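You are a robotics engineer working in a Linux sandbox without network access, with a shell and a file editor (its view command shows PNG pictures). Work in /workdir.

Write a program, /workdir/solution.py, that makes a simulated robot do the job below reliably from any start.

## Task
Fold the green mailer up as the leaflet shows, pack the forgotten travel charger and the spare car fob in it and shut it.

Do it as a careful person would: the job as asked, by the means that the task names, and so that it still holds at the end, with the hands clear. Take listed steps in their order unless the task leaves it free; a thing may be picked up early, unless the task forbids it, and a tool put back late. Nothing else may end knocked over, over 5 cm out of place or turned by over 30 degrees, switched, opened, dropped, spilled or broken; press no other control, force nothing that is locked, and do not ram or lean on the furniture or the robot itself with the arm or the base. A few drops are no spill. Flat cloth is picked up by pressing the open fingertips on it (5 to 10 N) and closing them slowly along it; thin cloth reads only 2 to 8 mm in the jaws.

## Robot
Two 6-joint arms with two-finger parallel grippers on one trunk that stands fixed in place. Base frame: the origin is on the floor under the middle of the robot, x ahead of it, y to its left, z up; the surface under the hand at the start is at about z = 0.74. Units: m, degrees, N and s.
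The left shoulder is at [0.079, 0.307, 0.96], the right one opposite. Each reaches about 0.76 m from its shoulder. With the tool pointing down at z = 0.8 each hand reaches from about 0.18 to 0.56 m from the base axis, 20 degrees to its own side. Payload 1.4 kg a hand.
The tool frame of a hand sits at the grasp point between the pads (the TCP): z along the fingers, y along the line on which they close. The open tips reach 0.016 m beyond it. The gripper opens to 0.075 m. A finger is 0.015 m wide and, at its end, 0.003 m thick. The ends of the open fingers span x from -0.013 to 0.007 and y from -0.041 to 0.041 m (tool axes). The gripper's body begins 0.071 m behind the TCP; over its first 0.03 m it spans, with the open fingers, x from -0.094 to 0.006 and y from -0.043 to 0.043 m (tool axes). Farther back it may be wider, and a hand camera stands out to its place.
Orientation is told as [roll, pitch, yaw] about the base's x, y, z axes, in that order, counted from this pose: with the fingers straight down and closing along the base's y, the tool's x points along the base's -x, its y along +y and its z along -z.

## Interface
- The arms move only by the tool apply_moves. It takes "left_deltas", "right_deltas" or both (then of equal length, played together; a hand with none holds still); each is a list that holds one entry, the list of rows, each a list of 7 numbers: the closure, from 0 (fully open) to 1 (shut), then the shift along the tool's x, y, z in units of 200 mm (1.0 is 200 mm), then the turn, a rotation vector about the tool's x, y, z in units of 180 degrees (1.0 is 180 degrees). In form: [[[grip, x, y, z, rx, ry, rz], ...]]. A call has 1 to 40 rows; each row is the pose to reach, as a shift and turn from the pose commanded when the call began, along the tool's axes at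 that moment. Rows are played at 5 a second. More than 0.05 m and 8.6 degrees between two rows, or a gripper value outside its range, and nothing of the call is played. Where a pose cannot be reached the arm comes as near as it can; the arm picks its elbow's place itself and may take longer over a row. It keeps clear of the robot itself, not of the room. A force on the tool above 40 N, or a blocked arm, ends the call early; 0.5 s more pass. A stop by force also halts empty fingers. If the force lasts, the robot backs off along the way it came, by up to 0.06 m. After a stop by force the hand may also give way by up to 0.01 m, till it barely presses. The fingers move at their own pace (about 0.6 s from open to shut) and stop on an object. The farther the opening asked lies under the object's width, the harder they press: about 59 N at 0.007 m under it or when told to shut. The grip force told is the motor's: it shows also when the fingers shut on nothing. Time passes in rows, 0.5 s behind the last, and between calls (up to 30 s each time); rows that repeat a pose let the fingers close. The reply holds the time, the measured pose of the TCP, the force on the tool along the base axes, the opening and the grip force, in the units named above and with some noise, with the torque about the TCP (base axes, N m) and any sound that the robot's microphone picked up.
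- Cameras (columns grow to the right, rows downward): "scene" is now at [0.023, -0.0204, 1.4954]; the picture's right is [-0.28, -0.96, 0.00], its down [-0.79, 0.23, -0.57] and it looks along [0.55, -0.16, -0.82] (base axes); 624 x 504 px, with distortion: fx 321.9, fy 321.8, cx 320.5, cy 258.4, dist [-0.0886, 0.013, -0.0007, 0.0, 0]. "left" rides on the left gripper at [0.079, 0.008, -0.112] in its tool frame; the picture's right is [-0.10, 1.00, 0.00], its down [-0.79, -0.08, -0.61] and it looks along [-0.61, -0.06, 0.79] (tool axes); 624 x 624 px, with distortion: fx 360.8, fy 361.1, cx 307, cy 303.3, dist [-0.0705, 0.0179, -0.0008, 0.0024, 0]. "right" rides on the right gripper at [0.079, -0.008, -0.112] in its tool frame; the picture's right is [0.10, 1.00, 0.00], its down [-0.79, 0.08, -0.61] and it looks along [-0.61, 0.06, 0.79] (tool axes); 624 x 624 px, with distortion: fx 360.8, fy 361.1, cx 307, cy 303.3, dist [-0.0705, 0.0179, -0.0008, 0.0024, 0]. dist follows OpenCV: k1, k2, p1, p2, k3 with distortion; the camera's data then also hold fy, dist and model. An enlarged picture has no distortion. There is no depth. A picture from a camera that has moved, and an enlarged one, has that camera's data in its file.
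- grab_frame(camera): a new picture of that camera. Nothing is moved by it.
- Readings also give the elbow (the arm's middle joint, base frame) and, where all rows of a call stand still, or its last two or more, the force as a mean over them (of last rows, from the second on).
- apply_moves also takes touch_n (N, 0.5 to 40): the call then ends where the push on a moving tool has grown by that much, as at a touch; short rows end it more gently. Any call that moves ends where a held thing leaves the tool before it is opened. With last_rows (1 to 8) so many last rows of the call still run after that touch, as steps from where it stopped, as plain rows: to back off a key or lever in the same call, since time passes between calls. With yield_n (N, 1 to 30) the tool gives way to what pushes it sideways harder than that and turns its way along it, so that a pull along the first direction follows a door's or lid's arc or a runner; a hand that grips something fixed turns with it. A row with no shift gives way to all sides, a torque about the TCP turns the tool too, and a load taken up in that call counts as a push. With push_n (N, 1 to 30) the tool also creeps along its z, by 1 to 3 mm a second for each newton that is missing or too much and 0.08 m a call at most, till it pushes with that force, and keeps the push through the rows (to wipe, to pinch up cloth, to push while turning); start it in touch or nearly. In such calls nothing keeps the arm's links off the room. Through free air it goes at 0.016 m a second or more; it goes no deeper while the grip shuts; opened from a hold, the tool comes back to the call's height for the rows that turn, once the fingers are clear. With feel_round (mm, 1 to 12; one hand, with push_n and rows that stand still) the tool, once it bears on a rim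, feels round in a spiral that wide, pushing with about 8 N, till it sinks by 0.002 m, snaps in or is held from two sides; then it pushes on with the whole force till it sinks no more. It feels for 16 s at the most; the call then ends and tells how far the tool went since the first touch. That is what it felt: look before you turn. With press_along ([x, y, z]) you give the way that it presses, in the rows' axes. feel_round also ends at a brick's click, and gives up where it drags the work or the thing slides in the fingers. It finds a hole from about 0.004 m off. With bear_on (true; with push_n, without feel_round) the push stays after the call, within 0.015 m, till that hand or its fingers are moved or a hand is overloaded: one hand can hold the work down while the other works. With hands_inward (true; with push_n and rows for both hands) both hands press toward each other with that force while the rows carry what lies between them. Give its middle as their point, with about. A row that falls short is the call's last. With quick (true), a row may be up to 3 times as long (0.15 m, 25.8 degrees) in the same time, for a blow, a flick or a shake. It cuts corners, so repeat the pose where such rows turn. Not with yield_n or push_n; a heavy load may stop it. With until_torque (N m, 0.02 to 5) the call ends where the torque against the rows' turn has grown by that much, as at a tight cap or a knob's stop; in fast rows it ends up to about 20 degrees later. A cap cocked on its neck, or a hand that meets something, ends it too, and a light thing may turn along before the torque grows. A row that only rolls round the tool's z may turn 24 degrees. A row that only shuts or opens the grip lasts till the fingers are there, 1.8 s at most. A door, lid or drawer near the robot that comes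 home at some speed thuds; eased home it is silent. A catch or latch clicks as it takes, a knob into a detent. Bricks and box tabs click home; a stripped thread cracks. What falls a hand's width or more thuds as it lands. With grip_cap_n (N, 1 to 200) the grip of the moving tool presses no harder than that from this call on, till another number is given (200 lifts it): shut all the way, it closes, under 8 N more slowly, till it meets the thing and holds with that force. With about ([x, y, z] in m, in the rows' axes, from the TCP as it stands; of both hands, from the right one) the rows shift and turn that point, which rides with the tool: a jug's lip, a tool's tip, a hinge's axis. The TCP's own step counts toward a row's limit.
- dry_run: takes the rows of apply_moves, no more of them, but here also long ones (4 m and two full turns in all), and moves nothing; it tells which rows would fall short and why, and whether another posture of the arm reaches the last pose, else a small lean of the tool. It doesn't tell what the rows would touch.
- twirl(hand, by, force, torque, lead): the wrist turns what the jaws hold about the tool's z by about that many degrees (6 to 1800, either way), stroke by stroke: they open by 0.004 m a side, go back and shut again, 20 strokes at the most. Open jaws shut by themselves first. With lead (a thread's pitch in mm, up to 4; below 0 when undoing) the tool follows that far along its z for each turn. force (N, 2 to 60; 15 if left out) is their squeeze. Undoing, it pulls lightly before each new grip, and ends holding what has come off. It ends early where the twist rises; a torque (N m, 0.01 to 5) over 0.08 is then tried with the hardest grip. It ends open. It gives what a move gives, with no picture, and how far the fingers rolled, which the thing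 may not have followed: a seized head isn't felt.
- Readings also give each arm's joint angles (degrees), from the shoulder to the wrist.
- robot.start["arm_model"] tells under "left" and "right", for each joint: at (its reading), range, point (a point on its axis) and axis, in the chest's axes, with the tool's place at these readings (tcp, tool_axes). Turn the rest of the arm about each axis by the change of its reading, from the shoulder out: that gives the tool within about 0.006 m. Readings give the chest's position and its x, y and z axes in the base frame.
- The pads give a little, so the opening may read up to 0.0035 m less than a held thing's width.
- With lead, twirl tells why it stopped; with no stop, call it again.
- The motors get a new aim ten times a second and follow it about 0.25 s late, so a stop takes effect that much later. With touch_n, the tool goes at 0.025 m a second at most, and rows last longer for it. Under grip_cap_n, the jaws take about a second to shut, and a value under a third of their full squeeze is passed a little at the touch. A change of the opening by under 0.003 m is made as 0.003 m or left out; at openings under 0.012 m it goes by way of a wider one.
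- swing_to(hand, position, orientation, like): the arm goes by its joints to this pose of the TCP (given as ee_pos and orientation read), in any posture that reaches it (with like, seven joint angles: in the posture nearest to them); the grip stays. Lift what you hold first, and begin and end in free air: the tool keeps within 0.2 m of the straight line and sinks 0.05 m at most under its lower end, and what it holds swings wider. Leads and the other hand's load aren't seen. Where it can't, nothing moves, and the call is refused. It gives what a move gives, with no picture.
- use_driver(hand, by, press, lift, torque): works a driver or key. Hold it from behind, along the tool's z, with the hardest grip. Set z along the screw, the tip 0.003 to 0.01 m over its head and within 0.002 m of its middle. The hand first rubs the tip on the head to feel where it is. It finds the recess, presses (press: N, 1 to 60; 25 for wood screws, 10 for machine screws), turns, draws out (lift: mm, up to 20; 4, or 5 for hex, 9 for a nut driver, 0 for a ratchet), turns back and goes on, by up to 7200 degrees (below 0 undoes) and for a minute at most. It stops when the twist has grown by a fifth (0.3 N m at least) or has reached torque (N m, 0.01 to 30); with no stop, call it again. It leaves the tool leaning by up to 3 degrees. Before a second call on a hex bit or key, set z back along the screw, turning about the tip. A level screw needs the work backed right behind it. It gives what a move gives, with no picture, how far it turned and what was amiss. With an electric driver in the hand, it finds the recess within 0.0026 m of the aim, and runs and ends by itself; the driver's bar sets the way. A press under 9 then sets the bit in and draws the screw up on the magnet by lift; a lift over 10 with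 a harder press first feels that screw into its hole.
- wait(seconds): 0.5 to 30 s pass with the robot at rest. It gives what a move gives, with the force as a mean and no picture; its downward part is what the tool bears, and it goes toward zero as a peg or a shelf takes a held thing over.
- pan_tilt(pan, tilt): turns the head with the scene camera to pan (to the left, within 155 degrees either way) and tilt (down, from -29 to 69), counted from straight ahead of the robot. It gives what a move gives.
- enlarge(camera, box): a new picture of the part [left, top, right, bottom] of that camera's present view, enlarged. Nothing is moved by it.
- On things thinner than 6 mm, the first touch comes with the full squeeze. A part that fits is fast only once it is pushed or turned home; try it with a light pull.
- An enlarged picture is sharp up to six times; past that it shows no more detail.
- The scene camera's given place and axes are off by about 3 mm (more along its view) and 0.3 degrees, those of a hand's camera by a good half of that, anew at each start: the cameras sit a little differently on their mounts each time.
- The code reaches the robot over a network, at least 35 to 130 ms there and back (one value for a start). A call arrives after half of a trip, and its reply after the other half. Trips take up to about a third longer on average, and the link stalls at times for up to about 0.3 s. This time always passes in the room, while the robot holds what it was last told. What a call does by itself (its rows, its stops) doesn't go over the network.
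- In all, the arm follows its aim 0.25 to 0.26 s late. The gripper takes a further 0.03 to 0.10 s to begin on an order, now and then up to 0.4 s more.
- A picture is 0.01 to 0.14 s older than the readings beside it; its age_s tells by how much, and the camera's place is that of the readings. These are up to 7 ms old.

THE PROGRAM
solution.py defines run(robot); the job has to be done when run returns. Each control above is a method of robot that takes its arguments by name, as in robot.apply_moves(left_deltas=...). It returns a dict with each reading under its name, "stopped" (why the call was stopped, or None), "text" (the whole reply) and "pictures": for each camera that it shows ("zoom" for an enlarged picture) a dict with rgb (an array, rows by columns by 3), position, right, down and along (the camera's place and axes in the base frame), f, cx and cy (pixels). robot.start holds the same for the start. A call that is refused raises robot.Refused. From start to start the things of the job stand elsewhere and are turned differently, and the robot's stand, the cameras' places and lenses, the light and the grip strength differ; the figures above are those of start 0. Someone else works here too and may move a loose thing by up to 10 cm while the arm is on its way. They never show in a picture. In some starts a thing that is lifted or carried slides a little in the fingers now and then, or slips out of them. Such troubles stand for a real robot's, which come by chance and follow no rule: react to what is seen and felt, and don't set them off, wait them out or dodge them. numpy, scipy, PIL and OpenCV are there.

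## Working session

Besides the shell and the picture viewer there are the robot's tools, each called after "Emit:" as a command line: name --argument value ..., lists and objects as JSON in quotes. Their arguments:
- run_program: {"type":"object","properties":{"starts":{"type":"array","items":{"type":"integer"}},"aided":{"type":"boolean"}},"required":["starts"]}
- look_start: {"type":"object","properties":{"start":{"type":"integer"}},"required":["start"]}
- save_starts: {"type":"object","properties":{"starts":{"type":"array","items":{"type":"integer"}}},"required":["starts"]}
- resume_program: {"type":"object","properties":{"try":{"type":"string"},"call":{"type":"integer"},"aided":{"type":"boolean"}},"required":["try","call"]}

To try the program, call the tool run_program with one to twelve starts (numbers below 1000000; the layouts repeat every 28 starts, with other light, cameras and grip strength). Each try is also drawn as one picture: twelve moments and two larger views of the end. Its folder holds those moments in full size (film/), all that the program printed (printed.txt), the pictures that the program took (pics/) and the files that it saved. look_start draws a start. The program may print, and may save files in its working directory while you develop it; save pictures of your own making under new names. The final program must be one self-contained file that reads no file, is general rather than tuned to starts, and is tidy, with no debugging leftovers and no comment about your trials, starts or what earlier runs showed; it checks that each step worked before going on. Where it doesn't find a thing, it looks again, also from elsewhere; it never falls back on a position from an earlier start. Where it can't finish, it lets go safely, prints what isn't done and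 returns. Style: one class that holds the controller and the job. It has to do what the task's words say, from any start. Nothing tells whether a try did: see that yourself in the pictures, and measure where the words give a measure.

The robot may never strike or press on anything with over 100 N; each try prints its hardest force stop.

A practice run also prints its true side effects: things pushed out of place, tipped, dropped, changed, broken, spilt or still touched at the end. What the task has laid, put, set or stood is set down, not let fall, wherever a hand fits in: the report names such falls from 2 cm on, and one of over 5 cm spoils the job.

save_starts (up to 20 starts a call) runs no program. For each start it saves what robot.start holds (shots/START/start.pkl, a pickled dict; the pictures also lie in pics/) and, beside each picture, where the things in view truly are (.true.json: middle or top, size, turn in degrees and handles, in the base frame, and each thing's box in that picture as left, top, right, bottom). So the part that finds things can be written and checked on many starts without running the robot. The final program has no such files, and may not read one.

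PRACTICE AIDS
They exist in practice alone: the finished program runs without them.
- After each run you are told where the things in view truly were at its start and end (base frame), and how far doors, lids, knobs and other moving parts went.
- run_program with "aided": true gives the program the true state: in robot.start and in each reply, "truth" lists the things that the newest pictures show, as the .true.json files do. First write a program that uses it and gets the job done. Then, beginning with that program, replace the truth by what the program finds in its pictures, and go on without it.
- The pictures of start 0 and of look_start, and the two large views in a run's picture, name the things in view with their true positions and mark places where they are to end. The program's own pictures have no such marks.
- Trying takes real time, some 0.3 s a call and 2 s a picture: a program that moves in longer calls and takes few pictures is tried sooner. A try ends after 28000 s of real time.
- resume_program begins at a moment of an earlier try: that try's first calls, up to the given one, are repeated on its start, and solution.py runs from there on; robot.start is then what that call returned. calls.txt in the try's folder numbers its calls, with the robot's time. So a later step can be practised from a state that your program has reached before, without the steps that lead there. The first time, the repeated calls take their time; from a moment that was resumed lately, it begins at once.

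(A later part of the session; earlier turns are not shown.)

```bash
cd /workdir; cat dev/prim.py
```

```text
from exp import *
Z=A(0,0,1); OTHER={'left':'right','right':'left'}; SG={'left':-1,'right':1}
def d2(a): return A(np.cos(np.radians(a)),np.sin(np.radians(a)),0)
def tool(cam,tau=0,n=None,sig=0):
    """camera toward azimuth cam; lean tau toward azimuth n; lean sig toward the camera"""
    R=frame((0,0,-1),d2(cam)); R=rv(np.cross(Z,d2(cam))*np.radians(sig))@R
    return R if n is None else rv(np.cross(Z,d2(n))*np.radians(tau))@R
def hold(b,h,u,v,R,N=12,up=40):
    b.go(**{h:[((u,v,up),R,1),((u,v,12),R,1)]}); b.go(**{h:[((u,v,3),R,1),((u,v,3),R,1,None,(0,0,-N))]},v=.08)
def edge_lift(b,h,E,n,cam,r,top,sig=0,rad=5,tan=1.5,k=0.,log=True):
    E=A(*E,0); N=d2(n); R=lambda t: tool(cam,t,n,sig); pt=(.005 if sig>3 else 0,.0375*np.sign(R(0)[:,1]@N),TIP)
    W=lambda P,t=10,F=None:(P,R(t),0,pt,F); G=lambda p,**kw: b.go(**{h:p},**kw)
    G([W(E+8*N+30*Z)])
    G([W(E+8*N+6*Z),W(E+8*N,F=-2*Z)],v=.06); b.say('down',[h]); b.zero(h)
    G([W(E+8*N,F=-.8*Z),W(E,F=-.8*Z-1.5*N),W(E,F=-.5*Z-rad*N)],v=.05); b.say('edge',[h])
    def arc(a,F=True):
        t=np.radians(a); e=N*np.cos(t)+Z*np.sin(t); return W(E+r*(e-N),10-k*a,-rad*e+tan*min(1,a/20)*(Z*np.cos(t)-N*np.sin(t)))
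    aa=np.linspace(0,top,7)
    for i in (0,2,4): G([arc(a) for a in aa[i+1:i+3]],v=.06); b.say('lift%d'%aa[i+2],[h])
    G([arc(a) for a in aa[4:1:-1]]+[W(E+10*N+20*Z)],v=.08); b.say('let go',[h])
    return R,pt
def pry(b,h,E,n,cam,top,sig=0,press=24,cap=10,step=9):
    E=A(*E,0); N=d2(n); R=lambda t: tool(cam,t,n,sig); sb=np.sign(R(0)[:,1]@N); x=.005 if sig>3 else 0
    PB=lambda w=.075:(x,sb*w/2,TIP); PA=lambda w=.075:(x,-sb*(w/2+.0015),TIP); G=lambda p,**kw: b.go(**{h:p},**kw)
    W=lambda P,t=10,F=None:(P,R(t),0,PB(),F)
    G([W(E+7*N+30*Z)])
    G([W(E+7*N+6*Z),W(E+7*N,F=-2*Z)],v=.06); b.say('down',[h]); b.zero(h)
    G([W(E+7*N,F=-.8*Z),W(E-2*N,F=-.8*Z-1*N)],v=.05); b.say('edge',[h])
    E=b.true(h,PB())[0]*A(1,1,0); Pa=E-76.5*N+3*Z
    G([W(E,3,-1.5*Z),(Pa,R(3),0,PA(),-press*Z)],v=.08); b.say('press',[h]); print(b.true(h,PB())[0].round(1))
    G([(Pa,R(3),1,PA(),-press*Z)]*3,grip_cap_n=cap)
    for t in np.r_[0,np.arange(step,top+1,step)]:
        w=b.last[h+'_grip_width']
        if t: G([(Pa,R(-t),1,PA(w),-press*Z)],w=20)
        b.say(f'roll{t}',[h]); w=b.last[h+'_grip_width']; print(b.true(h,PB(w))[0].round(1),w,b.last[h+'_grip_force'])
        if w<.04 and not b.fake: raise Stop
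    G([(Pa,R(-12),1,PA(w),-press*Z)],w=30)
    G([(Pa,R(-12),0,PA(w),-press*Z/2)]*2+[(Pa+20*Z+4*N,R(-12),0,PA())]); b.say('let go',[h])
def front_arc(b,a,F=True,u=60,sig=25,tau=20):
    N=d2(-90); t=np.radians(a); e=N*np.cos(t)+Z*np.sin(t); tg=Z*np.cos(t)-N*np.sin(t); c=np.interp(a,[12,30,70],[9,12,22])
    up=e if a+tau>90 else N*np.sin(np.radians(tau))+Z*np.cos(np.radians(tau)); R=tool(0,tau,-90,sig)
    return (A(u,-57.5,1.5)+67*e-1.5*tg-c*up,R,0,(.005,.0375*np.sign(R[:,1]@N),TIP),(np.interp(a,[12,25],[0,2.5])*tg-np.interp(a,[30,55],[4,0])*e) if F else None)
def front_arc(b,a,F=True,u=32,sig=33,tau=20):
    N=d2(-90); t=np.radians(a); e=N*np.cos(t)+Z*np.sin(t); tg=Z*np.cos(t)-N*np.sin(t); c=np.interp(a,[12,70,100],[9,10,18])
    R=tool(0,tau,-90,sig); up=e if a+tau>90 else N*np.sin(np.radians(tau))+Z*np.cos(np.radians(tau))
    return (A(u,-57.5,1.5)+67*e-1.5*tg-c*up,R,0,(.005,.0375*np.sign(R[:,1]@N),TIP),(np.interp(a,[12,25],[0,2.5])*tg-np.interp(a,[25,55],[2.5,0])*e) if F else None)

def wrap(a): return (a+np.pi)%(2*np.pi)-np.pi
def drag(b,goal,N=7,tol=(.008,3),gain=1.35):
    for it in range(6):
        b.grab('scene'); b.fix(); yaw=np.degrees(b.B[2]); piv=A(0,10,0)
        dp=b.RB.T@(A(goal[0],goal[1],TAB)+rz(goal[2])@piv/1000-b.oB)*1000-piv; da=np.degrees(wrap(np.radians(goal[2])-b.B[2]))
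        print('drag',b.B.round(3),round(yaw,1),dp.round(0),round(da,1))
        if np.linalg.norm(dp)<tol[0]*1000 and abs(da)<tol[1] or b.fake and it: return
        k=min(gain,60/max(abs(da),1e-3),120/np.linalg.norm(dp)); dp=dp*k; da*=k
        P={h:[piv+dp*t+95*d2(-yaw-SG[h]*90+da*(t-.5)) for t in np.linspace(0,1,5)] for h in H}; R={h:tool(180-yaw,20,-yaw-SG[h]*90) for h in H}
        b.go(**{h:[(P[h][0]+40*Z,R[h],1)] for h in H})
        b.go(**{h:[(P[h][0]+12*Z,R[h],1),(P[h][0]+3*Z,R[h],1,None,-N*Z)]+[(p+3*Z,R[h],1,None,-N*Z+.5*N*unit(p-q)) for p,q in zip(P[h][1:],P[h])] for h in H},v=.06); b.say('dragged')
        b.go(**{h:[(P[h][-1]+3*Z,R[h],1,None,-N*Z/2),(P[h][-1]+40*Z,R[h],1)] for h in H},v=.1)
def tipW(n,cam,a,z,tau,w=0,F=None,g=1,sig=0,pt=None):
    N=d2(n); return (N*a+d2(cam)*w+Z*z,tool(cam,tau,n,sig),g,pt,None if F is None else N*F[0]+Z*F[1])
def wedge(b,h,n,cam,edge,tau=55,deep=14,w=0):
    W=lambda a,z,F=None:tipW(n,cam,a,z,tau,w,F=F); G=lambda p,**kw: b.go(**{h:p},**kw)
    G([W(edge+14,45)]); G([W(edge+14,10),W(edge+14,2.5,(0,-1.5))],v=.06); b.say('land',[h]); b.zero(h)
    G([W(edge+14,5),W(edge-deep,5)],v=.06); b.say('under',[h])
def away(b,*hs,z=.95):
    b.move(**{h:[(b.cmd[h][0]+A(0,-SG[h]*.02,.06),None,None),(A(.36,-SG[h]*.33,z),rpy(0,0,0),None)] for h in hs or H},v=.22,w=40)
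def chain_pt(angs,lens,hinge,s):
    """point at length s beyond the hinge on the underside"""
    p=A(hinge,1.5); t=0
    for a,L in zip(angs,lens):
        t+=np.radians(a); d=min(s,L); p=p+d*A(np.cos(t),np.sin(t)); s-=d
        if s<=0: break
    return p+1.5*A(np.sin(t),-np.cos(t)),t
def back_wall(b):
    b.go(right=[tipW(90,0,310,60,55)],left=[((0,-30,60),tool(0,53,-90),1)])
    hold(b,'left',0,-30,tool(0,53,-90),15); b.say('hold')
    wedge(b,'right',90,0,296,deep=16)
    def P(angs,s,tau,F=0):
        p,t=chain_pt(angs,(67,112,60),57.5,s); return tipW(90,0,*p,tau,F=F*A(-np.sin(t),np.cos(t)))
    T=lambda a,z,t:tipW(90,0,a,z,t)
    b.go(right=[P((3,3,14),222,62,.3),P((10,9,15),212,72,.4),T(222,74,80),T(190,78,80)],v=.1); b.say('p2')
    b.go(right=[P((40,20),156,78,.6),P((60,25),162,74,.8),P((80,30),168,70,1)],v=.12); b.say('p3')
    need(b,b.ang.get('B',0)>84,'lift'); b.go(right=[P((55,20),160,72),P((32,6),150,78),T(150,50,77),T(108,19,71)],v=.12); b.say('in')
    b.go(right=[P((35,),52,72,.5),P((50,),52,74,1.3),P((70,),52,70,2.5),P((90,),52,60,3.2)]+[P((a,0,0),52,t,a/26) for a,t in((110,54),(125,49),(147,45))],v=.08); b.say('p4')
    b.call('wait',seconds=8); b.say('held')
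    b.go(right=[P((a,0,0),52,t) for a,t in((125,49),(100,56),(75,65),(55,70))],v=.1); b.say('back'); b.expect(B=80,L=1)
def front_wall(b):
    RH=tool(0,sig=40)
    b.go(right=[tipW(90,0,170,60,65),((20,190,180),tool(0,30,90,20),1),((30,160,265),tool(0,10,90,35),1),((30,10,265),tool(0,sig=35),1),((20,10,150),RH,1)],left=[((0,-30,30),tool(0,53,-90),1),((0,-60,60),tool(0,55,-90),1),tipW(-90,0,140,60,55,20)],v=.2)
    hold(b,'right',20,15,RH,12); b.say('hold')
    wedge(b,'left',-90,0,124.5,deep=14,w=25)
    def P(a,tau,F=0):
        p,t=chain_pt((a,),(67,),57.5,54); return tipW(-90,0,*p,tau,25,F=F*A(-np.sin(t),np.cos(t)))
    b.go(left=[P(15,58,.3),P(30,62,1),P(50,62,1.8)],v=.08); b.say('p1')
    b.go(left=[P(70,60,2.5),P(90,56,3.2)],v=.08); b.say('p2'); b.expect(F=140)
    b.go(left=[P(a,t,a/26) for a,t in((110,54),(125,52),(147,50))],v=.08); b.say('p3')
    b.call('wait',seconds=8); b.say('held'); b.expect(F=82)
    b.go(left=[P(a,t) for a,t in((125,50),(100,54),(75,55),(55,55))],v=.1); b.say('back')
def pinchW(h,z=42,g=1,u=30,sig=35,F=None): return ((SG[h]*u,-57.5,z),tool(90-SG[h]*90,sig=sig),g,None,F)
def moved_W(W,R,c,d=0): return (R@(np.array(W[0],float)-c)+c+d,R@W[1],*W[2:])
def turn(b,goal):
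    b.go(right=[((20,10,40),tool(0,sig=40),1),((25,0,100),tool(0,sig=35),.3),pinchW('right',100,.3),pinchW('right',42,.3)],left=[tipW(-90,0,160,80,45),((40,-260,200),tool(0,10,-90),1)],v=.15)
    b.go(right=[pinchW('right')]*4,grip_cap_n=200); b.say('pinch'); print(b.last['right_grip_width'])
    da=np.degrees(wrap(np.radians(goal[2])-b.B[2])); d=b.RB.T@(A(*goal[:2],TAB)-b.oB)*1000
    b.go(right=[moved_W(pinchW('right',44),rz(da*t),0,d*t) for t in np.linspace(0,1,7)],v=.1,w=30); b.say('turned')
    if b.fake: b.box=A(*goal[:2],np.radians(goal[2]))
    b.grab('scene'); b.fix(); print(b.B)
def need(b,ok,what):
    if not ok and not b.fake: print('FAILED',what); raise Stop
def pry(b,h,E,n,cam,top=25,press=27,t0=4.2):
    E=A(*E,0); N=d2(n); R=lambda t: tool(cam,t,n); sb=np.sign(R(0)[:,1]@N)
    PB=lambda w=.075:(0,sb*w/2,TIP); PA=lambda w=.075:(0,-sb*(w/2+.0015),TIP); G=lambda p,**kw: b.go(**{h:p},**kw)
    W=lambda P,t=10,F=None:(P,R(t),0,PB(),F)
    def tell(t): w=b.last[h+'_grip_width']; print(' ',t,b.true(h,PB(w))[0].round(1),b.true(h,PA(w))[0].round(1),w,b.last[h+'_grip_force']); return w
    G([W(E+7*N+25*Z)])
    G([W(E+7*N+6*Z),W(E+7*N,F=-2*Z)],v=.06); b.zero(h)
    G([W(E+7*N,F=-.8*Z),W(E-1*N,F=-.8*Z-1*N)],v=.05); b.say('edge',[h])
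    E=b.true(h,PB())[0]*A(1,1,0); Pa=E-76.5*N+3*Z; F=-press*Z-1.2*N
    G([W(E,t0,-1.5*Z-1.2*N),(Pa,R(t0),0,PA(),F)],v=.08); tell('press')
    G([(Pa,R(t0),1,PA(),F)],grip_cap_n=8); w0=w=tell('grip'); Pa=Pa+N*(.074-w)*1000; top=top*.074/max(w,.055)
    G([(Pa,R(-top),1,PA(w-.002),-press*Z)],w=30)
    b.say('roll',[h]); w=tell('roll')
    G([(Pa,R(-14),1,PA(w),-press*Z),(Pa,R(-13),0,PA(w),-press*Z/2),(Pa+20*Z+4*N,R(-12),0,PA())],w=30); b.say('let go',[h])
    return w>.05 and w0-w<.006
M=np.diag([-1.,1,1]); MY=np.diag([1.,-1,1])
def side(h,W):
    """waypoint written for the right hand, mirrored for the left"""
    if h=='right': return W
    W=list(W)+[None]*(5-len(W))
    return (M@np.array(W[0],float),M@W[1]@MY,W[2],None if W[3] is None else MY@np.array(W[3]),None if W[4] is None else M@np.array(W[4],float))
def sgo(b,h,path,**kw): return b.go(**{h:[side(h,W) for W in path]},**kw)
def ear_W(back,phi,F=0,gap=0,z=22,wall=80):
    s=1 if back else -1; t=np.radians(phi); rho=np.interp(phi,[0,140],[30,41]); e=A(np.cos(t),-s*np.sin(t),0); nrm=A(np.sin(t),s*np.cos(t),0)
    P=A(93,s*(57.5+z/np.tan(np.radians(wall))),z)+rho*e+(5.5+gap)*nrm
    R=tool(-90,60,0,np.interp(phi,[70,140],[0,28])) if back else tool(0,sig=47)
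    return (P,R,1,None,-F*nrm)
def ears(b,h,hold=5):
    S=h[0].upper()
    for back in (0,1):
        E=lambda *a,**k: ear_W(back,*a,wall=76 if back else 90,**k); nm=S+'FB'[back]+'E'
        W=E(0,gap=14); up=lambda W,d:(W[0]+d,*W[1:3])
        sgo(b,h,[up(W,A(50,0,40)),up(W,A(25,0,8)),W] if back else [up(W,A(10,0,70)),W],v=.2); b.say('at',[h])
        sgo(b,h,[E(a,a/80) for a in (0,30,60,90)],v=.1); b.say('90',[h]); b.expect(**{nm:135})
        sgo(b,h,[E(a,a/75) for a in (115,145)],v=.08); b.say('140',[h])
        b.call('wait',seconds=hold); b.say('held',[h]); b.expect(**{nm:80})
        sgo(b,h,[E(a) for a in (115,90,65)]+[up(E(65),A(60,0,40 if back else 15))]+([] if back else [((200,60,60),tool(-90,60,0),1)]),v=.15); b.say('back',[h])
def rollW(angs,s,tau,w,F=0,sig=25,v=0,gap=0):
    p,t=chain_pt(angs,(67.1,6.9,70),96.2,74+s); nrm=A(np.sin(t),-np.cos(t)); R=tool(-90,tau,0,sig); sy=np.sign(R[0,1]); y=A(R[0,1],R[2,1])*sy
    k=3*(nrm@y>0); p=p+gap*nrm
    return (A(p[0],v,p[1]),R,1-w/75,(.005*(sig>3),-sy*(w/2+k)/1000,TIP),A(-nrm[0],0,-nrm[1])*F)
def side_up(b,h):
    o=OTHER[h]; W0=side(o,pinchW('right',43)); Wl=moved_W(moved_W(W0,rx(-8),A(0,57.5,0)),ry(4*SG[o]),A(96*SG[o],0,0))
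    T=lambda a,z:((a,0,z),tool(-90,55,0),1)
    b.go(**{o:[Wl],h:[side(h,T(255,40))]},v=.15); b.say('tilt')
    sgo(b,h,[T(252,7),T(218,6)],v=.08); b.say('under',[h])
    b.go(**{o:[W0[:4]+((0,0,-2),)]},v=.08); b.say('down')
    b.smooth=1
    G=lambda p,**kw: sgo(b,h,[rollW(*x) for x in p],**kw)
    G([((15,6,6),48,60,0,.3,0),((35,10,10),49,60,0,.5,8),((55,18,15),50,50,0,.7,18)],v=.1); b.say('up55',[h]); b.expect(**{h[0].upper()+'O':60})
    G([((75,28,24),51,35,35,.8),((88,38,34),52,20,75,1)],v=.08); b.say('up88',[h])
    return G
def lidW(B=90,g=1,F=None,back=0,lid=0,dv=0):
    R=tool(0,sig=55); W=(A(74,57.5,119.5)-R[:,2]*back,R,g,None,F)
    return moved_W(moved_W(W,rx(lid),A(0,57.5,68.5)),rx(B-90),A(0,57.5,1.5),A(0,dv,0))
def side_up(b,h,W0,sig=35):
    o=OTHER[h]; Wl=moved_W(W0[:4],ry(4*SG[o]),A(96*SG[o],0,0))
    T=lambda a,z:((a,0,z),tool(-90,55,0),1)
    b.go(**{o:[Wl],h:[side(h,T(255,40))]},v=.15); b.say('tilt')
    sgo(b,h,[T(252,7),T(218,6)],v=.08); b.say('under',[h])
    b.go(**{o:[W0]},v=.08); b.say('down')
    b.smooth=1
    G=lambda p,**kw: sgo(b,h,[rollW(*x[:5],sig=x[5] if len(x)>5 else sig) for x in p],**kw)
    G([((15,6,6),48,60,0,.3,0),((35,10,10),49,60,0,.5,10),((55,18,15),50,50,0,.7,24)],v=.1); b.say('up55',[h]); b.expect(**{h[0].upper()+'O':60})
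    G([((75,28,24),51,35,35,.8),((88,38,34),52,20,75,1)],v=.08); b.say('up88')
    return G
def ears(b,h,hold=5,top=(137,145)):
    S=h[0].upper()
    for back in (1,0):
        E=lambda *a,**k: ear_W(back,*a,wall=87,**k); nm=S+'FB'[back]+'E'
        W=E(0,gap=14); up=lambda W,d:(W[0]+d,*W[1:3])
        sgo(b,h,[up(W,A(70,0,30)),up(W,A(25,0,8)),W] if back else [up(W,A(10,0,70)),W],v=.2); b.say('at',[h])
        sgo(b,h,[E(a,a/80) for a in (0,30,60,90)],v=.1); b.say('90',[h]); b.expect(**{nm:135})
        sgo(b,h,[E(a,a/75) for a in (115,top[back])],v=.08); b.say('140',[h])
        b.call('wait',seconds=hold); b.say('held',[h]); b.expect(**{nm:80})
        sgo(b,h,[E(a) for a in (115,90,65)]+[up(E(65),A(60,0,40 if back else 15))]+([((190,-60,90),tool(0,sig=47),1)] if back else [((230,-20,60),tool(-90,55,0),1)]),v=.15); b.say('back',[h])
def roll_in(b,h,G):
    G([((90,46,44),52,12,75,1.1),((90,57,55),52,8,75,1.3),((90,68,66),52,4,55,1.5),((90,80,78),52,0,32,1.5)],v=.06); b.say('248',[h])
    b.smooth=0; W=rollW((90,90,90),52,0,9,sig=35); sgo(b,h,[(W[0],W[1],1,W[3])]*2,grip_cap_n=200); b.say('squeeze',[h]); print(b.last[h+'_grip_width'])
    P,R=b.true(h); b.go(**{h:[(P,R,1,None,(0,0,-6)),(P-A(0,0,5),R,1,None,(0,0,-17))]},grip_cap_n=10,v=.06); b.say('seat',[h]); print(b.last[h+'_grip_width'])
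    P,R=b.true(h); return P,R
HB=A(0,57.5,68.6); HT=A(0,57.5,180.3)
def cornerW(g=1,F=None,back=0):
    R=tool(0,sig=45); return (A(58,57.5,164)-R[:,2]*back,R,g,None,F)
def tuckW(T,g=1,F=None,back=0,lid=0,sig=65):
    R=tool(0,sig=sig); return moved_W(moved_W((A(55,57.5,202)-R[:,2]*back,R,g,None,F),rx(T),HT),rx(lid),HB)
def wing_W(phi,F=0,gap=0):
    t=np.radians(phi); rho=np.interp(phi,[0,140],[36,44]); e=A(np.cos(t),-np.sin(t),0); nrm=A(np.sin(t),np.cos(t),0)
    return (A(84.8,57.5,134)+rho*e+(5.5+gap)*nrm,tool(-90,60,0,np.interp(phi,[70,150],[0,32])),1,None,-F*nrm)
def lid_pt(L,T,d,gap=0):
    p,t=chain_pt((90,L,T),(67.1,111.7,70),57.5,178.8+d); n=A(0,np.sin(t),-np.cos(t)); return A(0,*p)+gap*n,n
def item(b,name):
    for t in b.truth or b.r.start['truth']:
        if name in t['name']: return b.RB.T@(A(*t['centre'])-b.oB)*1000*A(1,1,0),t['yaw']-np.degrees(b.B[2])
def pack(b,h,P,yaw,width):
    az=min((yaw,yaw+180),key=lambda a:abs(wrap(np.radians(a+90)))); R=tool(az,sig=30); R2=tool(-90,sig=30); Q=A(SG[h]*31,4,0); G=lambda p,**k:b.go(**{h:p},**k)
    G([(P+130*Z,R,0),(P+40*Z,R,0)],v=.22); G([(P+7*Z,R,0)],v=.08); G([(P+7*Z,R,1)],grip_cap_n=25); b.say('grip',[h]); print(b.last[h+'_grip_width'])
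    G([(P+110*Z,R,1),((SG[h]*200,-15,120),R2,1),(Q+A(0,-10,110),R2,1),(Q+40*Z,R2,1)],v=.18); G([(Q+10*Z,R2,1,None,(0,0,-2))],v=.06); b.say('down',[h]); g=1-(width+10)/75
    G([(Q+10*Z,R2,g)]*2+[(Q+A(0,-5,110),R2,g),(A(SG[h]*230,-10,170),tool(90-SG[h]*90,sig=30),g)],v=.15); b.say('packed',[h])
def corner(b,h):
    sgo(b,h,[((190,40,230),tool(0,sig=45),.1),cornerW(.1,back=85),cornerW(.1)],v=.2); sgo(b,h,[cornerW(),cornerW(F=(0,0,-5))],grip_cap_n=200); b.say('corner',[h]); print(b.last[h+'_grip_width'])
def wing(b,h,top=153):
    up=lambda W,d:(W[0]+d,*W[1:3]); W=wing_W(0,gap=14)
    sgo(b,h,[((220,60,170),W[1],1),up(W,A(45,4,10)),W],v=.2); b.say('at',[h])
    sgo(b,h,[wing_W(a,1+a/55) for a in (0,30,60,90,120,top)],v=.1); b.say('bent'); b.call('wait',seconds=5)
    sgo(b,h,[wing_W(a) for a in (120,90,70)]+[up(wing_W(70),A(70,0,30))],v=.15); b.say('back'); b.expect(**{h[0].upper()+'W':90})
def tuck(b,h):
    sgo(b,h,[cornerW(.6),cornerW(.6),tuckW(3,.6),tuckW(3,1),tuckW(3,F=(0,0,-5))],v=.1); b.say('tuck',[h])
    sgo(b,h,[tuckW(T,lid=-T/8,F=(0,1,-6)) for T in (20,40,60,84)],v=.1); b.say('rolled',[h]); b.call('wait',seconds=5)
    sgo(b,h,[tuckW(62,lid=-5),tuckW(45),tuckW(45,.6),tuckW(45,.6),tuckW(45,.6,back=70)],v=.12); b.say('let go',[h]); b.expect(T=45)
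def pushW(L,T,N=0,gap=0,d=34,u=0):
    p,n=lid_pt(L,T,d,4.5+gap); return (p+A(u,0,0),tool(0,np.interp(L+T,[70,160],[0,30]),-90,40),1,None,-N*n)
def stopW(gap=0,F=0,up=0): return ((-15,59+5.5+gap,48+up),tool(0,12,90,45),1,None,(0,-F,0))
def shut(b,h):
    o=OTHER[h]; S=lambda p,q,**k:b.go(**{h:[side(h,W) for W in p],o:[side(o,W) for W in q]},**k)
    W=pushW(0,45,gap=15); sgo(b,h,[(W[0]+A(110,0,40),*W[1:3]),(W[0]+A(0,0,25),*W[1:3]),W],v=.2); b.say('over',[h])
    sgo(b,h,[pushW(0,45),pushW(14,47,.6),pushW(28,50,.8)],v=.06); b.say('L28',[h]); b.expect(L=52,T=62)
    sgo(b,h,[pushW(42,54,1),pushW(52,62,1.4)],v=.06); b.say('L52',[h])
    sgo(b,o,[((190,110,120),stopW()[1],1),stopW(30,up=20),stopW(10),stopW()],v=.2); b.say('stop',[o])
    S([pushW(53,80,3),pushW(53,97,4),pushW(53,115,4.8)],[stopW(F=1),stopW(F=2.5),stopW(F=3.5)],v=.06); b.say('T115')
    S([pushW(60,115,4.8),pushW(67,112,4.5)],[stopW(F=3.5)],v=.05); b.say('in'); b.expect(L=67,T=104)
    S([pushW(67,100,1),pushW(67,100,0,gap=15)],[stopW(F=0)],v=.08); b.say('off')
    def P(L,gap=0,N=0): p,t=chain_pt((90,L),(67.1,111.7),57.5,67.1+85); n=A(0,np.sin(t),-np.cos(t)); return (A(0,*p)+(4.5+gap)*n,tool(0,sig=35),1,None,-N*n)
    W=pushW(67,100,0,gap=15); sgo(b,h,[(W[0]+A(0,0,60),*W[1:3]),P(66,25)],v=.15); b.say('top',[h])
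    sgo(b,h,[P(66),P(78,0,3),P(90,0,5),P(91,0,8)],v=.06); b.say('shut',[h]); b.expect(L=90,T=90); b.call('wait',seconds=6)
    S([P(90),P(90,60),((200,0,170),tool(0,sig=20),1)],[stopW(20),stopW(30,up=60),((200,60,170),tool(0,sig=20),1)],v=.15); b.say('done')
def edgeW(L,T,sig,F=0,gap=0,c=16):
    """fin ridge on the tuck's free edge"""
    p,t=chain_pt((90,L,T),(67.1,111.7,70),57.5,178.8+59); P=A(0,*p); R=tool(-90,sig=sig); n=R@A(-1,0,1)/2**.5
    e=unit(P-HB); f=-F*e+(.1*(F>0)/np.linalg.norm(P-HB)*1000)*A(0,-e[2],e[1])
    return (P-gap*n,R,1,(-.005-c*.000707,0,TIP-c*.000707),f)
```

Emit:
resume_program --try "045_start26" --call 171 --aided true

```text
start 26: the program ran to its end; ended at 348 s after 9 calls; force stops 0; side effects: none; picture: runs/046_start26/film.png
truly, at the start (base frame, m): green mailer middle [0.391, 0.058, 0.741], turned -167.0 degrees; forgotten travel charger middle [0.384, 0.519, 0.75], turned 21.0 degrees; green mailer inside top [0.392, 0.054, 0.743], turned -167.0 degrees; spare car fob middle [0.504, -0.335, 0.748], turned 76.0 degrees; green mailer tuck flap middle [0.449, -0.202, 0.741], turned to -0.0 degrees (shut 90.0, open 0.0); green mailer right lid wing middle [0.323, -0.143, 0.741], turned to 0.0 degrees (shut 90.0, open 0.0); green mailer lid middle [0.43, -0.119, 0.741], turned to -0.0 degrees (shut 90.0, open 0.0)
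truly, at the end (base frame, m): green mailer middle [0.375, -0.011, 0.741], turned -93.0 degrees; forgotten travel charger middle [0.373, 0.02, 0.753], turned -4.0 degrees; green mailer inside top [0.379, -0.011, 0.743], turned -93.0 degrees; spare car fob middle [0.37, -0.046, 0.751], turned -2.0 degrees; green mailer back wall middle [0.432, -0.014, 0.775], turned to 91.0 degrees (shut 90.0, open 0.0); green mailer tuck flap middle [0.348, -0.009, 0.903], turned to 67.2 degrees (shut 90.0, open 0.0); green mailer lid middle [0.405, -0.012, 0.858], turned to 27.8 degrees (shut 90.0, open 0.0); green mailer right back ear middle [0.402, -0.105, 0.773], turned to 89.5 degrees (shut 90.0, open 0.0); green mailer left inner wall middle [0.38, 0.079, 0.777], turned to 98.6 degrees (shut 90.0, open 0.0); green mailer left lid wing middle [0.387, 0.072, 0.846], turned to 95.0 degrees (shut 90.0, open 0.0); green mailer left wall top middle [0.38, 0.083, 0.809], turned to 80.7 degrees (shut 90.0, open 0.0); green mailer right inner wall middle [0.371, -0.1, 0.777], turned to 98.2 degrees (shut 90.0, open 0.0); green mailer right lid wing middle [0.378, -0.094, 0.846], turned to 93.8 degrees (shut 90.0, open 0.0); green mailer left outer wall middle [0.38, 0.086, 0.775], turned to 89.7 degrees (shut 90.0, open 0.0); green mailer right wall top middle [0.37, -0.104, 0.809], turned to 81.1 degrees (shut 90.0, open 0.0); green mailer right outer wall middle [0.37, -0.107, 0.775], turned to 89.7 degrees (shut 90.0, open 0.0)
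truly, parts that move: green mailer tuck flap turns from 90 (shut) to 0 (open) degrees: -0 at the start, -0 to 116.3 on the way, 67.2 at the end; green mailer right lid wing turns from 90 (shut) to 0 (open) degrees: 0 at the start, 0 to 93.9 on the way, 93.8 at the end; green mailer lid turns from 90 (shut) to 0 (open) degrees: -0 at the start, -0 to 51.6 on the way, 27.8 at the end; green mailer left lid wing turns from 90 (shut) to 0 (open) degrees: 95 at the start, 95 to 95 on the way, 95 at the end; green mailer right wall top turns from 90 (shut) to 0 (open) degrees: 81.1 at the start, 81.1 to 81.1 on the way, 81.1 at the end; green mailer left wall top turns from 90 (shut) to 0 (open) degrees: 80.7 at the start, 80.7 to 80.7 on the way, 80.7 at the end; green mailer right outer wall turns from 90 (shut) to 0 (open) degrees: 89.6 at the start, 89.6 to 89.7 on the way, 89.7 at the end; green mailer right inner wall turns from 90 (shut) to 0 (open) degrees: 98.2 at the start, 98.2 to 98.2 on the way, 98.2 at the end
[173 t334 w6] released l[0,-48,208] e[0,1,-1] F[1,3,1] | box[0,0]0 B91 F90 L28 LI99 LO90 LT81 LW95 RI98 RO90 RT81 RW94 T44
[174 t337 w11] at l[-1,-62,189] e[-1,-3,0] F[-1,-1,1] | box[0,0]0 B91 F90 L28 LI99 LO90 LT81 LW95 RI98 RO90 RT81 RW94 T44
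[175 t339 w15] T65 l[-1,-71,142] e[-1,-2,-2] F[2,0,1] r[-15,62,48] e[0,-3,0] F[0,1,0] | box[0,-1]-1 B91 F90 L32 LI99 LO90 LT81 LW95 RI98 RO90 RT81 RW94 T64
[176 t340 w18] T90 l[-1,-63,112] e[-1,-1,-1] F[0,-1,1] r[-15,62,48] e[0,-3,0] F[-1,3,1] | box[0,-1]-1 B91 F90 L34 LI99 LO90 LT81 LW95 RI98 RO90 RT81 RW94 T88
[177 t341 w22] T120 l[-1,-36,96] e[-1,1,0] F[0,-2,1] r[-15,61,48] e[0,-4,0] F[0,2,0] | box[0,-1]-1 B91 F90 L31 LFE90 LI99 LT81 LW95 RFE90 RI98 RT81 RW94 T116
[180 t348 w39] off l[-2,-70,163] e[-2,0,-5] F[0,0,-1] r[-15,64,49] e[0,0,1] F[1,-1,0] | box[0,-2]-1 B91 F90 L28 LI99 LO90 LT81 LW95 RI98 RO90 RT81 RW94 T67
```

View /workdir/runs/046_start26/film.png

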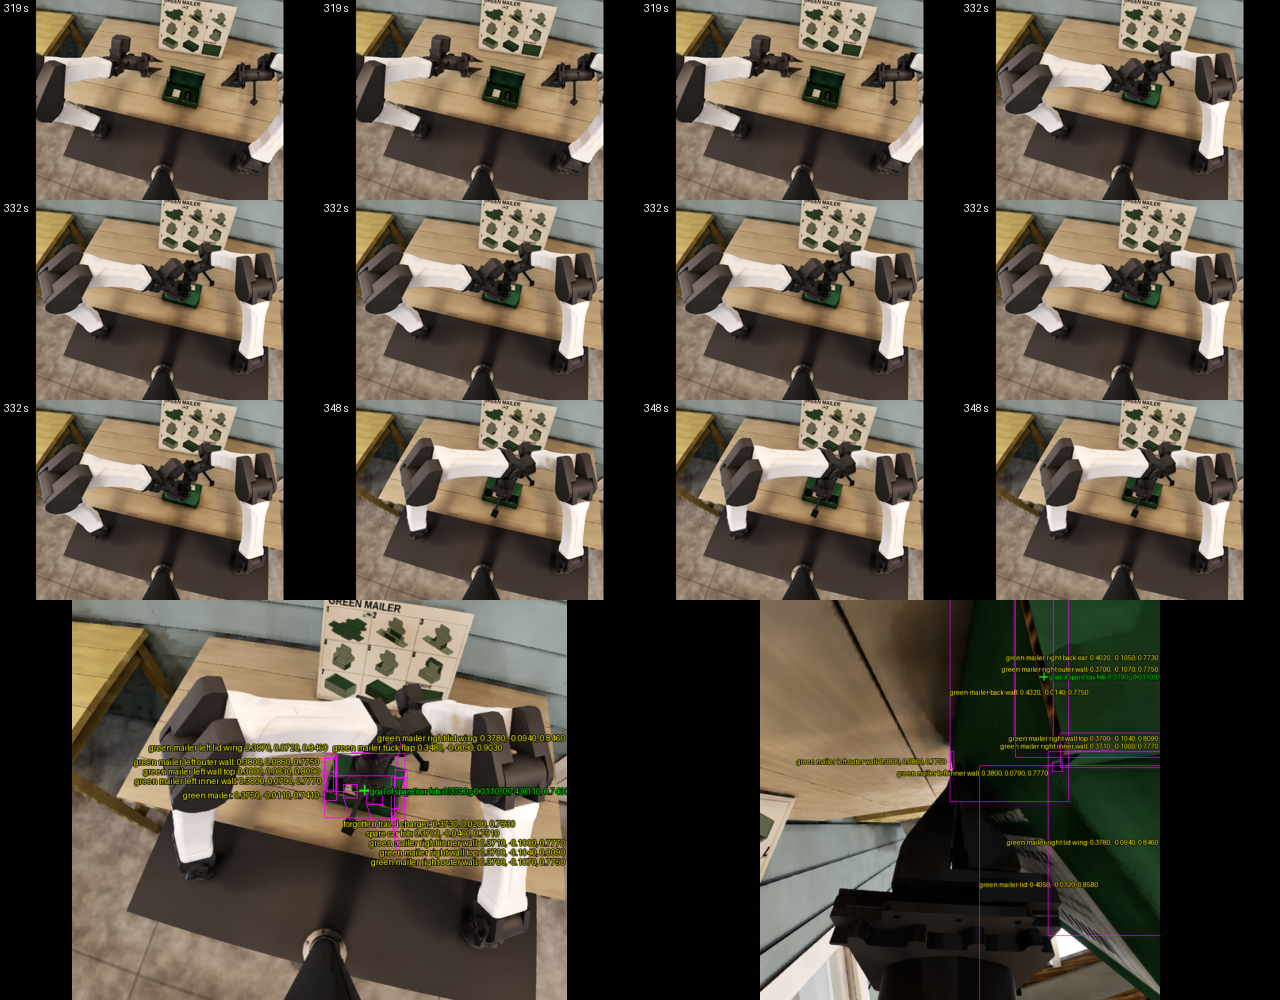

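```bash
cd /workdir; cat dev/model.py dev/blank.py dev/kin.py; ls runs/046_start26 runs/046_start26/pics | head -30; tail -12 runs/046_start26/calls.txt
```

```text
from exp import *
def mir(p): return [(-u,v) for u,v in p][::-1]
def flipv(p): return [(u,-v) for u,v in p][::-1]
def sym(p): return p+mir(p)
EAR=[(93,60.5),(142.5,60.5),(145.8,64),(145.8,107.5),(121,121),(93,122.5)]
WING=[(84.8,126.5),(95,127.5),(105,132),(115,139.5),(125,150),(134,161),(142.3,173.5),(142.3,208.5),(84.8,228.5)]
PAN={'0':(None,None,None,sym([(96.2,-57.5),(96.2,57.5)])),
 'F':('0',(0,-57.5),(0,-1),sym([(93,-124.5),(93,-57.5)])),'B':('0',(0,57.5),(0,1),sym([(93,57.5),(93,124.6)])),
 'L':('B',(0,124.6),(0,1),sym([(84.8,124.6),(84.8,236.3)])),'T':('L',(0,236.3),(0,1),sym([(80,236.3)]+arc((60,276),20,0,90,4)))}
for S,k in(('R',1),('L',-1)):
    m=(lambda p:p) if k>0 else mir
    PAN[S+'FE']=('F',(93*k,0),(k,0),m(flipv(EAR))); PAN[S+'BE']=('B',(93*k,0),(k,0),m(EAR)); PAN[S+'W']=('L',(84.8*k,0),(k,0),m(WING))
    PAN[S+'O']=('0',(96.2*k,0),(k,0),m([(96.2,-58.5),(163.3,-58.5),(163.3,58.5),(96.2,58.5)]))
    PAN[S+'T']=(S+'O',(163.3*k,0),(k,0),m([(163.3,-54.7),(170.2,-54.7),(170.2,54.7),(163.3,54.7)]))
    PAN[S+'I']=(S+'T',(170.2*k,0),(k,0),m([(170.2,-54.7),(234.5,-51.5),(234.5,51.5),(170.2,54.7)]))
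def frames(ang):
    T={}
    for n,(par,p,o,_) in PAN.items():
        if par is None: T[n]=(np.eye(3),np.zeros(3)); continue
        R=rv(np.cross(A(*o,0),[0,0,1])*np.radians(ang.get(n,0))); p=A(*p,1.5); Rp,tp=T[par]; T[n]=(Rp@R,Rp@(p-R@p)+tp)
    return T
def at(ang,n,u,v,z=0): R,t=frames(ang)[n]; return R@A(u,v,z)+t
def hand_pts(w):
    P=[];L=[]
    for sg in(1,-1):
        for s_ in np.arange(0,88,4.):
            for x in np.linspace(-5-min(s_,65),6,int(4+s_/6)):
                for y in(0,np.interp(s_,[0,30,75],[3,7,25])): P.append((x,sg*(w/2+y),16-s_)); L.append('tip' if s_<10 else 'fin')
    for x in np.linspace(-94,6,12):
        for y in np.linspace(-43,43,10):
            for z in(-71,-86,-101): P.append((x,y,z)); L.append('body')
    for a in np.arange(0,6.28,.4):
        for z in np.arange(-230,-100,12): P.append((-45+32*np.cos(a),32*np.sin(a),z)); L.append('wrist')
    for x in np.arange(6,70,8): P.append((x,0,-105)); L.append('stick')
    for x in(64,79,94):
        for y in(-20,0,20):
            for z in(-100,-128): P.append((x,y,z)); L.append('cam')
    return np.array(P),np.array(L)
def poly_d(poly,Q):
    a=np.array(poly,float); e=np.roll(a,-1,0)-a; d=Q[:,None]-a; t=np.clip((d*e).sum(-1)/(e*e).sum(-1),0,1)
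    dist=np.linalg.norm(d-t[...,None]*e,axis=-1).min(1); c=e[:,0]*d[...,1]-e[:,1]*d[...,0]
    return np.where((c>=0).all(1)|(c<=0).all(1),0,dist)
def cloud(W,w=None):
    P,R,g=W[:3]; pt=W[3] if len(W)>3 and W[3] is not None else (0,0,TIP); X,L=hand_pts(75*(1-g) if w is None else w)
    return np.array(P)+(X-np.array(pt)*1000)@R.T,L
def clear(W,ang,lim=8,w=None):
    X,L=cloud(W,w); o=[]
    for n,(R,t) in frames(ang).items():
        Y=(X-t)@R; d=np.hypot(poly_d(PAN[n][3],Y[:,:2]),Y[:,2]-1.5)-1.5
        for part in('tip','fin','body','wrist','stick','cam'):
            m=d[L==part].min()
            if m<lim: o.append(f'{n}/{part}:{m:.0f}')
    i=X[:,2].argmin()
    if L[i]!='tip' and X[i,2]<lim: o.append(f'table/{L[i]}:{X[i,2]:.0f}')
    return ' '.join(o)
_st=pickle.load(open('/workdir/shots/4/start.pkl','rb')); _K={h:Kin(_st,h) for h in H}
def reach(h,W,xc,yc=0,yaw=-90):
    P,R,g=W[:3]; pt=W[3] if len(W)>3 and W[3] is not None else (0,0,TIP); RB=rz(yaw); R=RB@R; p=A(xc,yc,TAB)+RB@np.array(P)/1000-R@np.array(pt)
    q,e=_K[h].ik(p,R,it=80); m=_K[h].margin(q); X=A(xc,yc,TAB)+cloud(W)[0]@RB.T/1000; near=X[(X[:,2]<.90),0].min()
    return ('far' if e>1e-3 else f'j{m.argmin()}:{m.min():.0f}')+(f' near{near:.3f}' if near<.17 else '')
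from scipy.spatial import cKDTree
def tube(a,b,r):
    d=unit(b-a); e=unit(np.cross(d,[.3,.5,.8])); f=np.cross(d,e)
    return np.array([a+(b-a)*t+r*(np.cos(x)*e+np.sin(x)*f) for t in np.linspace(0,1,int(np.linalg.norm(b-a)/.015)+2) for x in np.arange(0,6.28,.5)])
_HP={}
def arm_cloud(K,q,w):
    p,R,J,P,W=K.fk(q,True); w=round(w/5)*5
    if w not in _HP: X,L=hand_pts(w); k=(L!='wrist')|(X[:,2]>-170); _HP[w]=(X[k],L[k])
    X,L=_HP[w]; j5=p+R@A(-.044,0,-.166); o=unit(P[4]-j5)
    parts=[('fore',tube(P[2],P[3],.036)),('j4',tube(P[3]-.045*W[3],P[3]+.045*W[3],.034)),('j45',tube(P[3],j5,.033)),('motor',tube(j5,j5+.085*o,.033))]
    return np.vstack([p+X@R.T/1000]+[x for _,x in parts]),np.concatenate([L]+[[n]*len(x) for n,x in parts])
def audit(b,rows):
    hits={}; T=frames(b.ang)
    def note(k,d,i):
        if k not in hits or d<hits[k][0]: hits[k]=(d,i)
    n=len(next(iter(rows.values()))); fq=b.__dict__.setdefault('aq',dict(b.q)); fw=b.__dict__.setdefault('aw',{h:75*(1-b.cmd[h][2]) for h in H})
    for i in range(n):
        C={}
        for h in H:
            if h in rows: p,R,g=rows[h][i]; fq[h],_=b.K[h].ik(p,R,fq[h]); fw[h]=75*(1-g)
            C[h]=arm_cloud(b.K[h],fq[h],fw[h])
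            if h not in rows: continue
            Xw,L=C[h]; X=(Xw-b.oB)@b.RB*1000
            k=(Xw[:,2]<.9)&(Xw[:,2]>.78)
            if k.any() and Xw[k,0].min()<.165: note(h[0]+':plate',(Xw[k,0].min()-.15)*1000,i)
            j=np.where(np.isin(L,('tip','fin')),1e3,X[:,2]).argmin()
            if X[j,2]<8: note(f'{h[0]}:table/{L[j]}',X[j,2],i)
            for nm,(R,t) in T.items():
                Y=(X-t)@R; k=np.abs(Y[:,2]-1.5)<14
                if not k.any(): continue
                d=np.hypot(poly_d(PAN[nm][3],Y[k,:2]),Y[k,2]-1.5)-1.5
                for part in set(L[k][d<8]): note(f'{h[0]}:{nm}/{part}',d[L[k]==part].min(),i)
        d,j=cKDTree(C['left'][0]).query(C['right'][0]); m=d.argmin()
        if d[m]<.03: note(f"arms {C['left'][1][j[m]]}/{C['right'][1][m]}",d[m]*1000,i)
    if hits: print(f'  near[{b.n+1}/{n}]',' '.join(f'{k}:{d:.0f}@{i}' for k,(d,i) in hits.items()))
import numpy as np, cv2
from lib import *
from scipy.ndimage import map_coordinates
from scipy.optimize import least_squares
T=0.003
def arc(c,r,a0,a1,n): return [(c[0]+r*np.cos(a),c[1]+r*np.sin(a)) for a in np.radians(np.linspace(a0,a1,n))]
HALF=arc((0,-124.5),10.5,90,0,5)+[(93,-124.5),(93,-122.5),(121,-121),(145.8,-107.5),(145.8,-64),(142.5,-60.5),(96,-60.5),(96,-58.5),(163.3,-58.5),(163.3,-54.7),(234.5,-51.5),(234.5,51.5),(163.3,54.7),(163.3,58.5),(96,58.5),(96,60.5),(142.5,60.5),(145.8,64),(145.8,107.5),(121,121),(93,122.5),(93,124.6),(85.5,124.6),(85.5,126.5),(95,127.5),(105,132),(115,139.5),(125,150),(134,161),(142.3,173.5),(142.3,208.5),(85.5,228.5),(85.5,236.3),(80,236.3)]+arc((60,276),20,0,90,6)
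OUT=np.array(HALF+[(-u,v) for u,v in HALF[::-1]][:-1])/1000
def green(rgb):
    a=rgb.astype('f4')+4; return (a[...,1]-a[...,0])/(a[...,1]+a[...,0])
def samples(poly,step):
    P=[];N=[]
    for a,b in zip(poly,np.roll(poly,-1,0)):
        L=np.linalg.norm(b-a)
        if L<0.006: continue
        n=max(1,int((L-0.004)/step)); d=(b-a)/L
        for t in (np.arange(n)+.5)/n: P.append(a+d*(0.002+t*(L-0.004))); N.append([d[1],-d[0]])
    return np.array(P),np.array(N)
SP,SN=samples(OUT,0.004)
keep=~((np.abs(np.abs(SP[:,1])-.0595)<.002)&(np.abs(SP[:,0])<.148))
SP,SN=SP[keep],SN[keep]
def moved(c,x,about=None):
    c=dict(c); R=rv(x[3:]); p=np.array(c['position']); o=p if about is None else about
    c['position']=o+R@(p-o)+x[:3]
    for k in('right','down','along'): c[k]=R@c[k]
    return c
def world(pose,uv,z):
    a=pose[2]; return np.c_[pose[0]+np.cos(a)*uv[:,0]-np.sin(a)*uv[:,1],pose[1]+np.sin(a)*uv[:,0]+np.cos(a)*uv[:,1],np.broadcast_to(z,len(uv))]
def find_edges(g,c,pose,rng,thr=0.08):
    P=world(pose,SP,0.743); Q=world(pose,SP+SN*0.001,0.743)
    a=project(c,P); t=project(c,world(pose,SP+SN[:,::-1]*[-.001,.001],0.743))-a
    n=np.c_[t[:,1],-t[:,0]]; n/=np.linalg.norm(n,axis=1)[:,None]; n*=np.sign(np.sum(n*(project(c,Q)-a),1))[:,None]
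    s=np.arange(-rng,rng+.1,0.5); X=a[:,None]+n[:,None]*s[None,:,None]
    v=map_coordinates(g,[X[...,1],X[...,0]],order=1,cval=np.nan)
    d=v[:,:-4]-v[:,4:]; d=np.nan_to_num(d); i=d.argmax(1); k=np.arange(len(a))
    w=np.clip(d-0.6*d.max(1,keepdims=True),0,None)*(np.abs(np.arange(d.shape[1])-i[:,None])<4)
    off=(w*s[2:-2]).sum(1)/(w.sum(1)+1e-9)
    ok=(d[k,i]>thr)&((P-c['position'])@c['along']>0.03)&(np.abs(off)<rng-2)
    return a+n*off[:,None],n,ok
def green(rgb):
    a=cv2.GaussianBlur(rgb.astype('f4'),(0,0),.7)+4; m=np.maximum(a[...,0],a[...,2]*.95); return (a[...,1]-m)/(a[...,1]+m)
def rays(c,px):
    px=np.asarray(px,float).reshape(-1,1,2)
    Kc=np.array([[c['f'],0,c['cx']],[0,c.get('fy',c['f']),c['cy']],[0,0,1]])
    n=cv2.undistortPoints(px,Kc,np.array(c.get('dist',np.zeros(5)),float))[:,0]
    return n[:,:1]*c['right']+n[:,1:]*c['down']+c['along']
_m=np.zeros((700,700),'u1'); cv2.fillPoly(_m,[np.round((OUT*1000+[350,250])*16).astype('i4')],1,shift=4)
SDF=cv2.distanceTransform(1-_m,cv2.DIST_L2,5)-cv2.distanceTransform(_m,cv2.DIST_L2,5)
def sdf(pose,P):
    d=P[:,:2]-pose[:2]; c,s=np.cos(pose[2]),np.sin(pose[2])
    return map_coordinates(SDF,[(c*d[:,1]-s*d[:,0])*1000+250,(c*d[:,0]+s*d[:,1])*1000+350],order=1,mode='nearest')
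def rim(c):
    g=green(c['rgb']); m=cv2.morphologyEx((g>.08).astype('u1'),cv2.MORPH_OPEN,np.ones((3,3)))
    m=cv2.morphologyEx(m,cv2.MORPH_CLOSE,np.ones((5,5)))
    lum=cv2.blur(c['rgb'][...,0].astype('f4'),(3,3)); out=cv2.dilate(lum,np.ones((7,7)))
    cs=[k[:,0] for k in cv2.findContours(m,cv2.RETR_EXTERNAL,cv2.CHAIN_APPROX_NONE)[0] if cv2.contourArea(k)>1500]
    if not cs: return np.zeros((0,2))
    p=np.vstack(cs)[::4]; h,w=m.shape
    p=p[(p[:,0]>3)&(p[:,1]>3)&(p[:,0]<w-4)&(p[:,1]<h-4)]
    return p[out[p[:,1],p[:,0]]>1.7*np.median(lum[m>0])]
def fit_hand(c,pm,pose,x0=np.zeros(6)):
    d=rays(c,rim(c)); o=np.array(c['position']); pose=np.array(pose); best=None
    def f(x):
        R=rv(x[3:]); oo=pm+R@(o-pm)+x[:3]; dd=d@R.T; P=oo+dd*((.743-oo[2])/np.minimum(dd[:,2],-.05))[:,None]
        return np.r_[sdf(pose,P),x*[300,300,300,30,30,30]]
    x=x0
    for sc in(12,5,2): x=least_squares(f,x,loss='cauchy',f_scale=sc,x_scale=[.001]*3+[.005]*3).x
    g=green(c['rgb']); P3=world(pose,SP,.743)
    for rng in (6,4,4):
        e,n,ok=find_edges(g,moved(c,x,pm),pose,rng)
        f2=lambda x: np.r_[np.sum((project(moved(c,x,pm),P3[ok])-e[ok])*n[ok],1),x*[30,30,30,3,3,3]]
        x=least_squares(f2,x,loss='cauchy',f_scale=rng/8).x
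    return x,(e[ok],n[ok],P3[ok]),(np.abs(f2(x)[:-6])<.7).sum()
import numpy as np
from lib import *
IDX=[0,1,3,4,5,6]
def rodr(a,t):
    K=np.array([[0,-a[2],a[1]],[a[2],0,-a[0]],[-a[1],a[0],0]]); return np.eye(3)+np.sin(t)*K+(1-np.cos(t))*K@K
class Kin:
    def __init__(s,start,h):
        m=start['arm_model'][h]; C=np.array(start['chest axes']).T; c=np.array(start['chest position'])
        s.q0=np.radians(np.array(m['at'])[IDX]); s.lim=np.radians(np.array(m['range'])[IDX]); s.lim[2,1]=np.radians(168)
        s.pt=np.array(m['point'])[IDX]@C.T+c; s.ax=np.array(m['axis'])[IDX]@C.T; s.ax/=np.linalg.norm(s.ax,axis=1)[:,None]
        s.p=C@m['tcp']+c; s.R=Rot.from_matrix(C@np.array(m['tool_axes']).T).as_matrix()
    def fk(s,q,full=False):
        R=np.eye(3); t=np.zeros(3); P=[];W=[]
        for i in range(6):
            P.append(R@s.pt[i]+t); W.append(R@s.ax[i])
            Ri=rodr(s.ax[i],q[i]-s.q0[i]); t=t+R@(s.pt[i]-Ri@s.pt[i]); R=R@Ri
        p=R@s.p+t; R=R@s.R
        if not full: return p,R
        P=np.array(P);W=np.array(W)
        return p,R,np.vstack([np.cross(W,p-P).T,W.T]),P,W
    def ik(s,p,R,q=None,it=40):
        q=np.array(s.q0 if q is None else q,float)
        for _ in range(it):
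            pp,RR,J,_,_=s.fk(q,True); e=np.r_[p-pp,0.2*logR(R@RR.T)]
            if np.linalg.norm(e)<1e-5: break
            J=J*np.array([1,1,1,.2,.2,.2])[:,None]
            d=np.linalg.solve(J.T@J+1e-5*np.eye(6),J.T@e); q=q+d*min(1,0.4/np.abs(d).max())
        return q,np.linalg.norm(e)
    def margin(s,q): return np.degrees(np.minimum(q-s.lim[:,0],s.lim[:,1]-q))
def joints(r,h): return np.radians(np.array(r[h+'_joint angles'])[IDX])
runs/046_start26:
calls.txt
film
film.png
log.pkl
pics
printed.txt
solution.py

runs/046_start26/pics:
220_scene.json
220_scene.png
226_zoom.json
226_zoom.png
169 327.1 s apply_moves
170 329.1 s apply_moves
171 331.9 s apply_moves
172 332.0 s grab_frame
173 333.8 s apply_moves
174 337.0 s apply_moves
175 338.6 s apply_moves
176 339.8 s apply_moves
177 340.9 s apply_moves
178 341.0 s enlarge
179 345.6 s wait
180 347.8 s apply_moves
```

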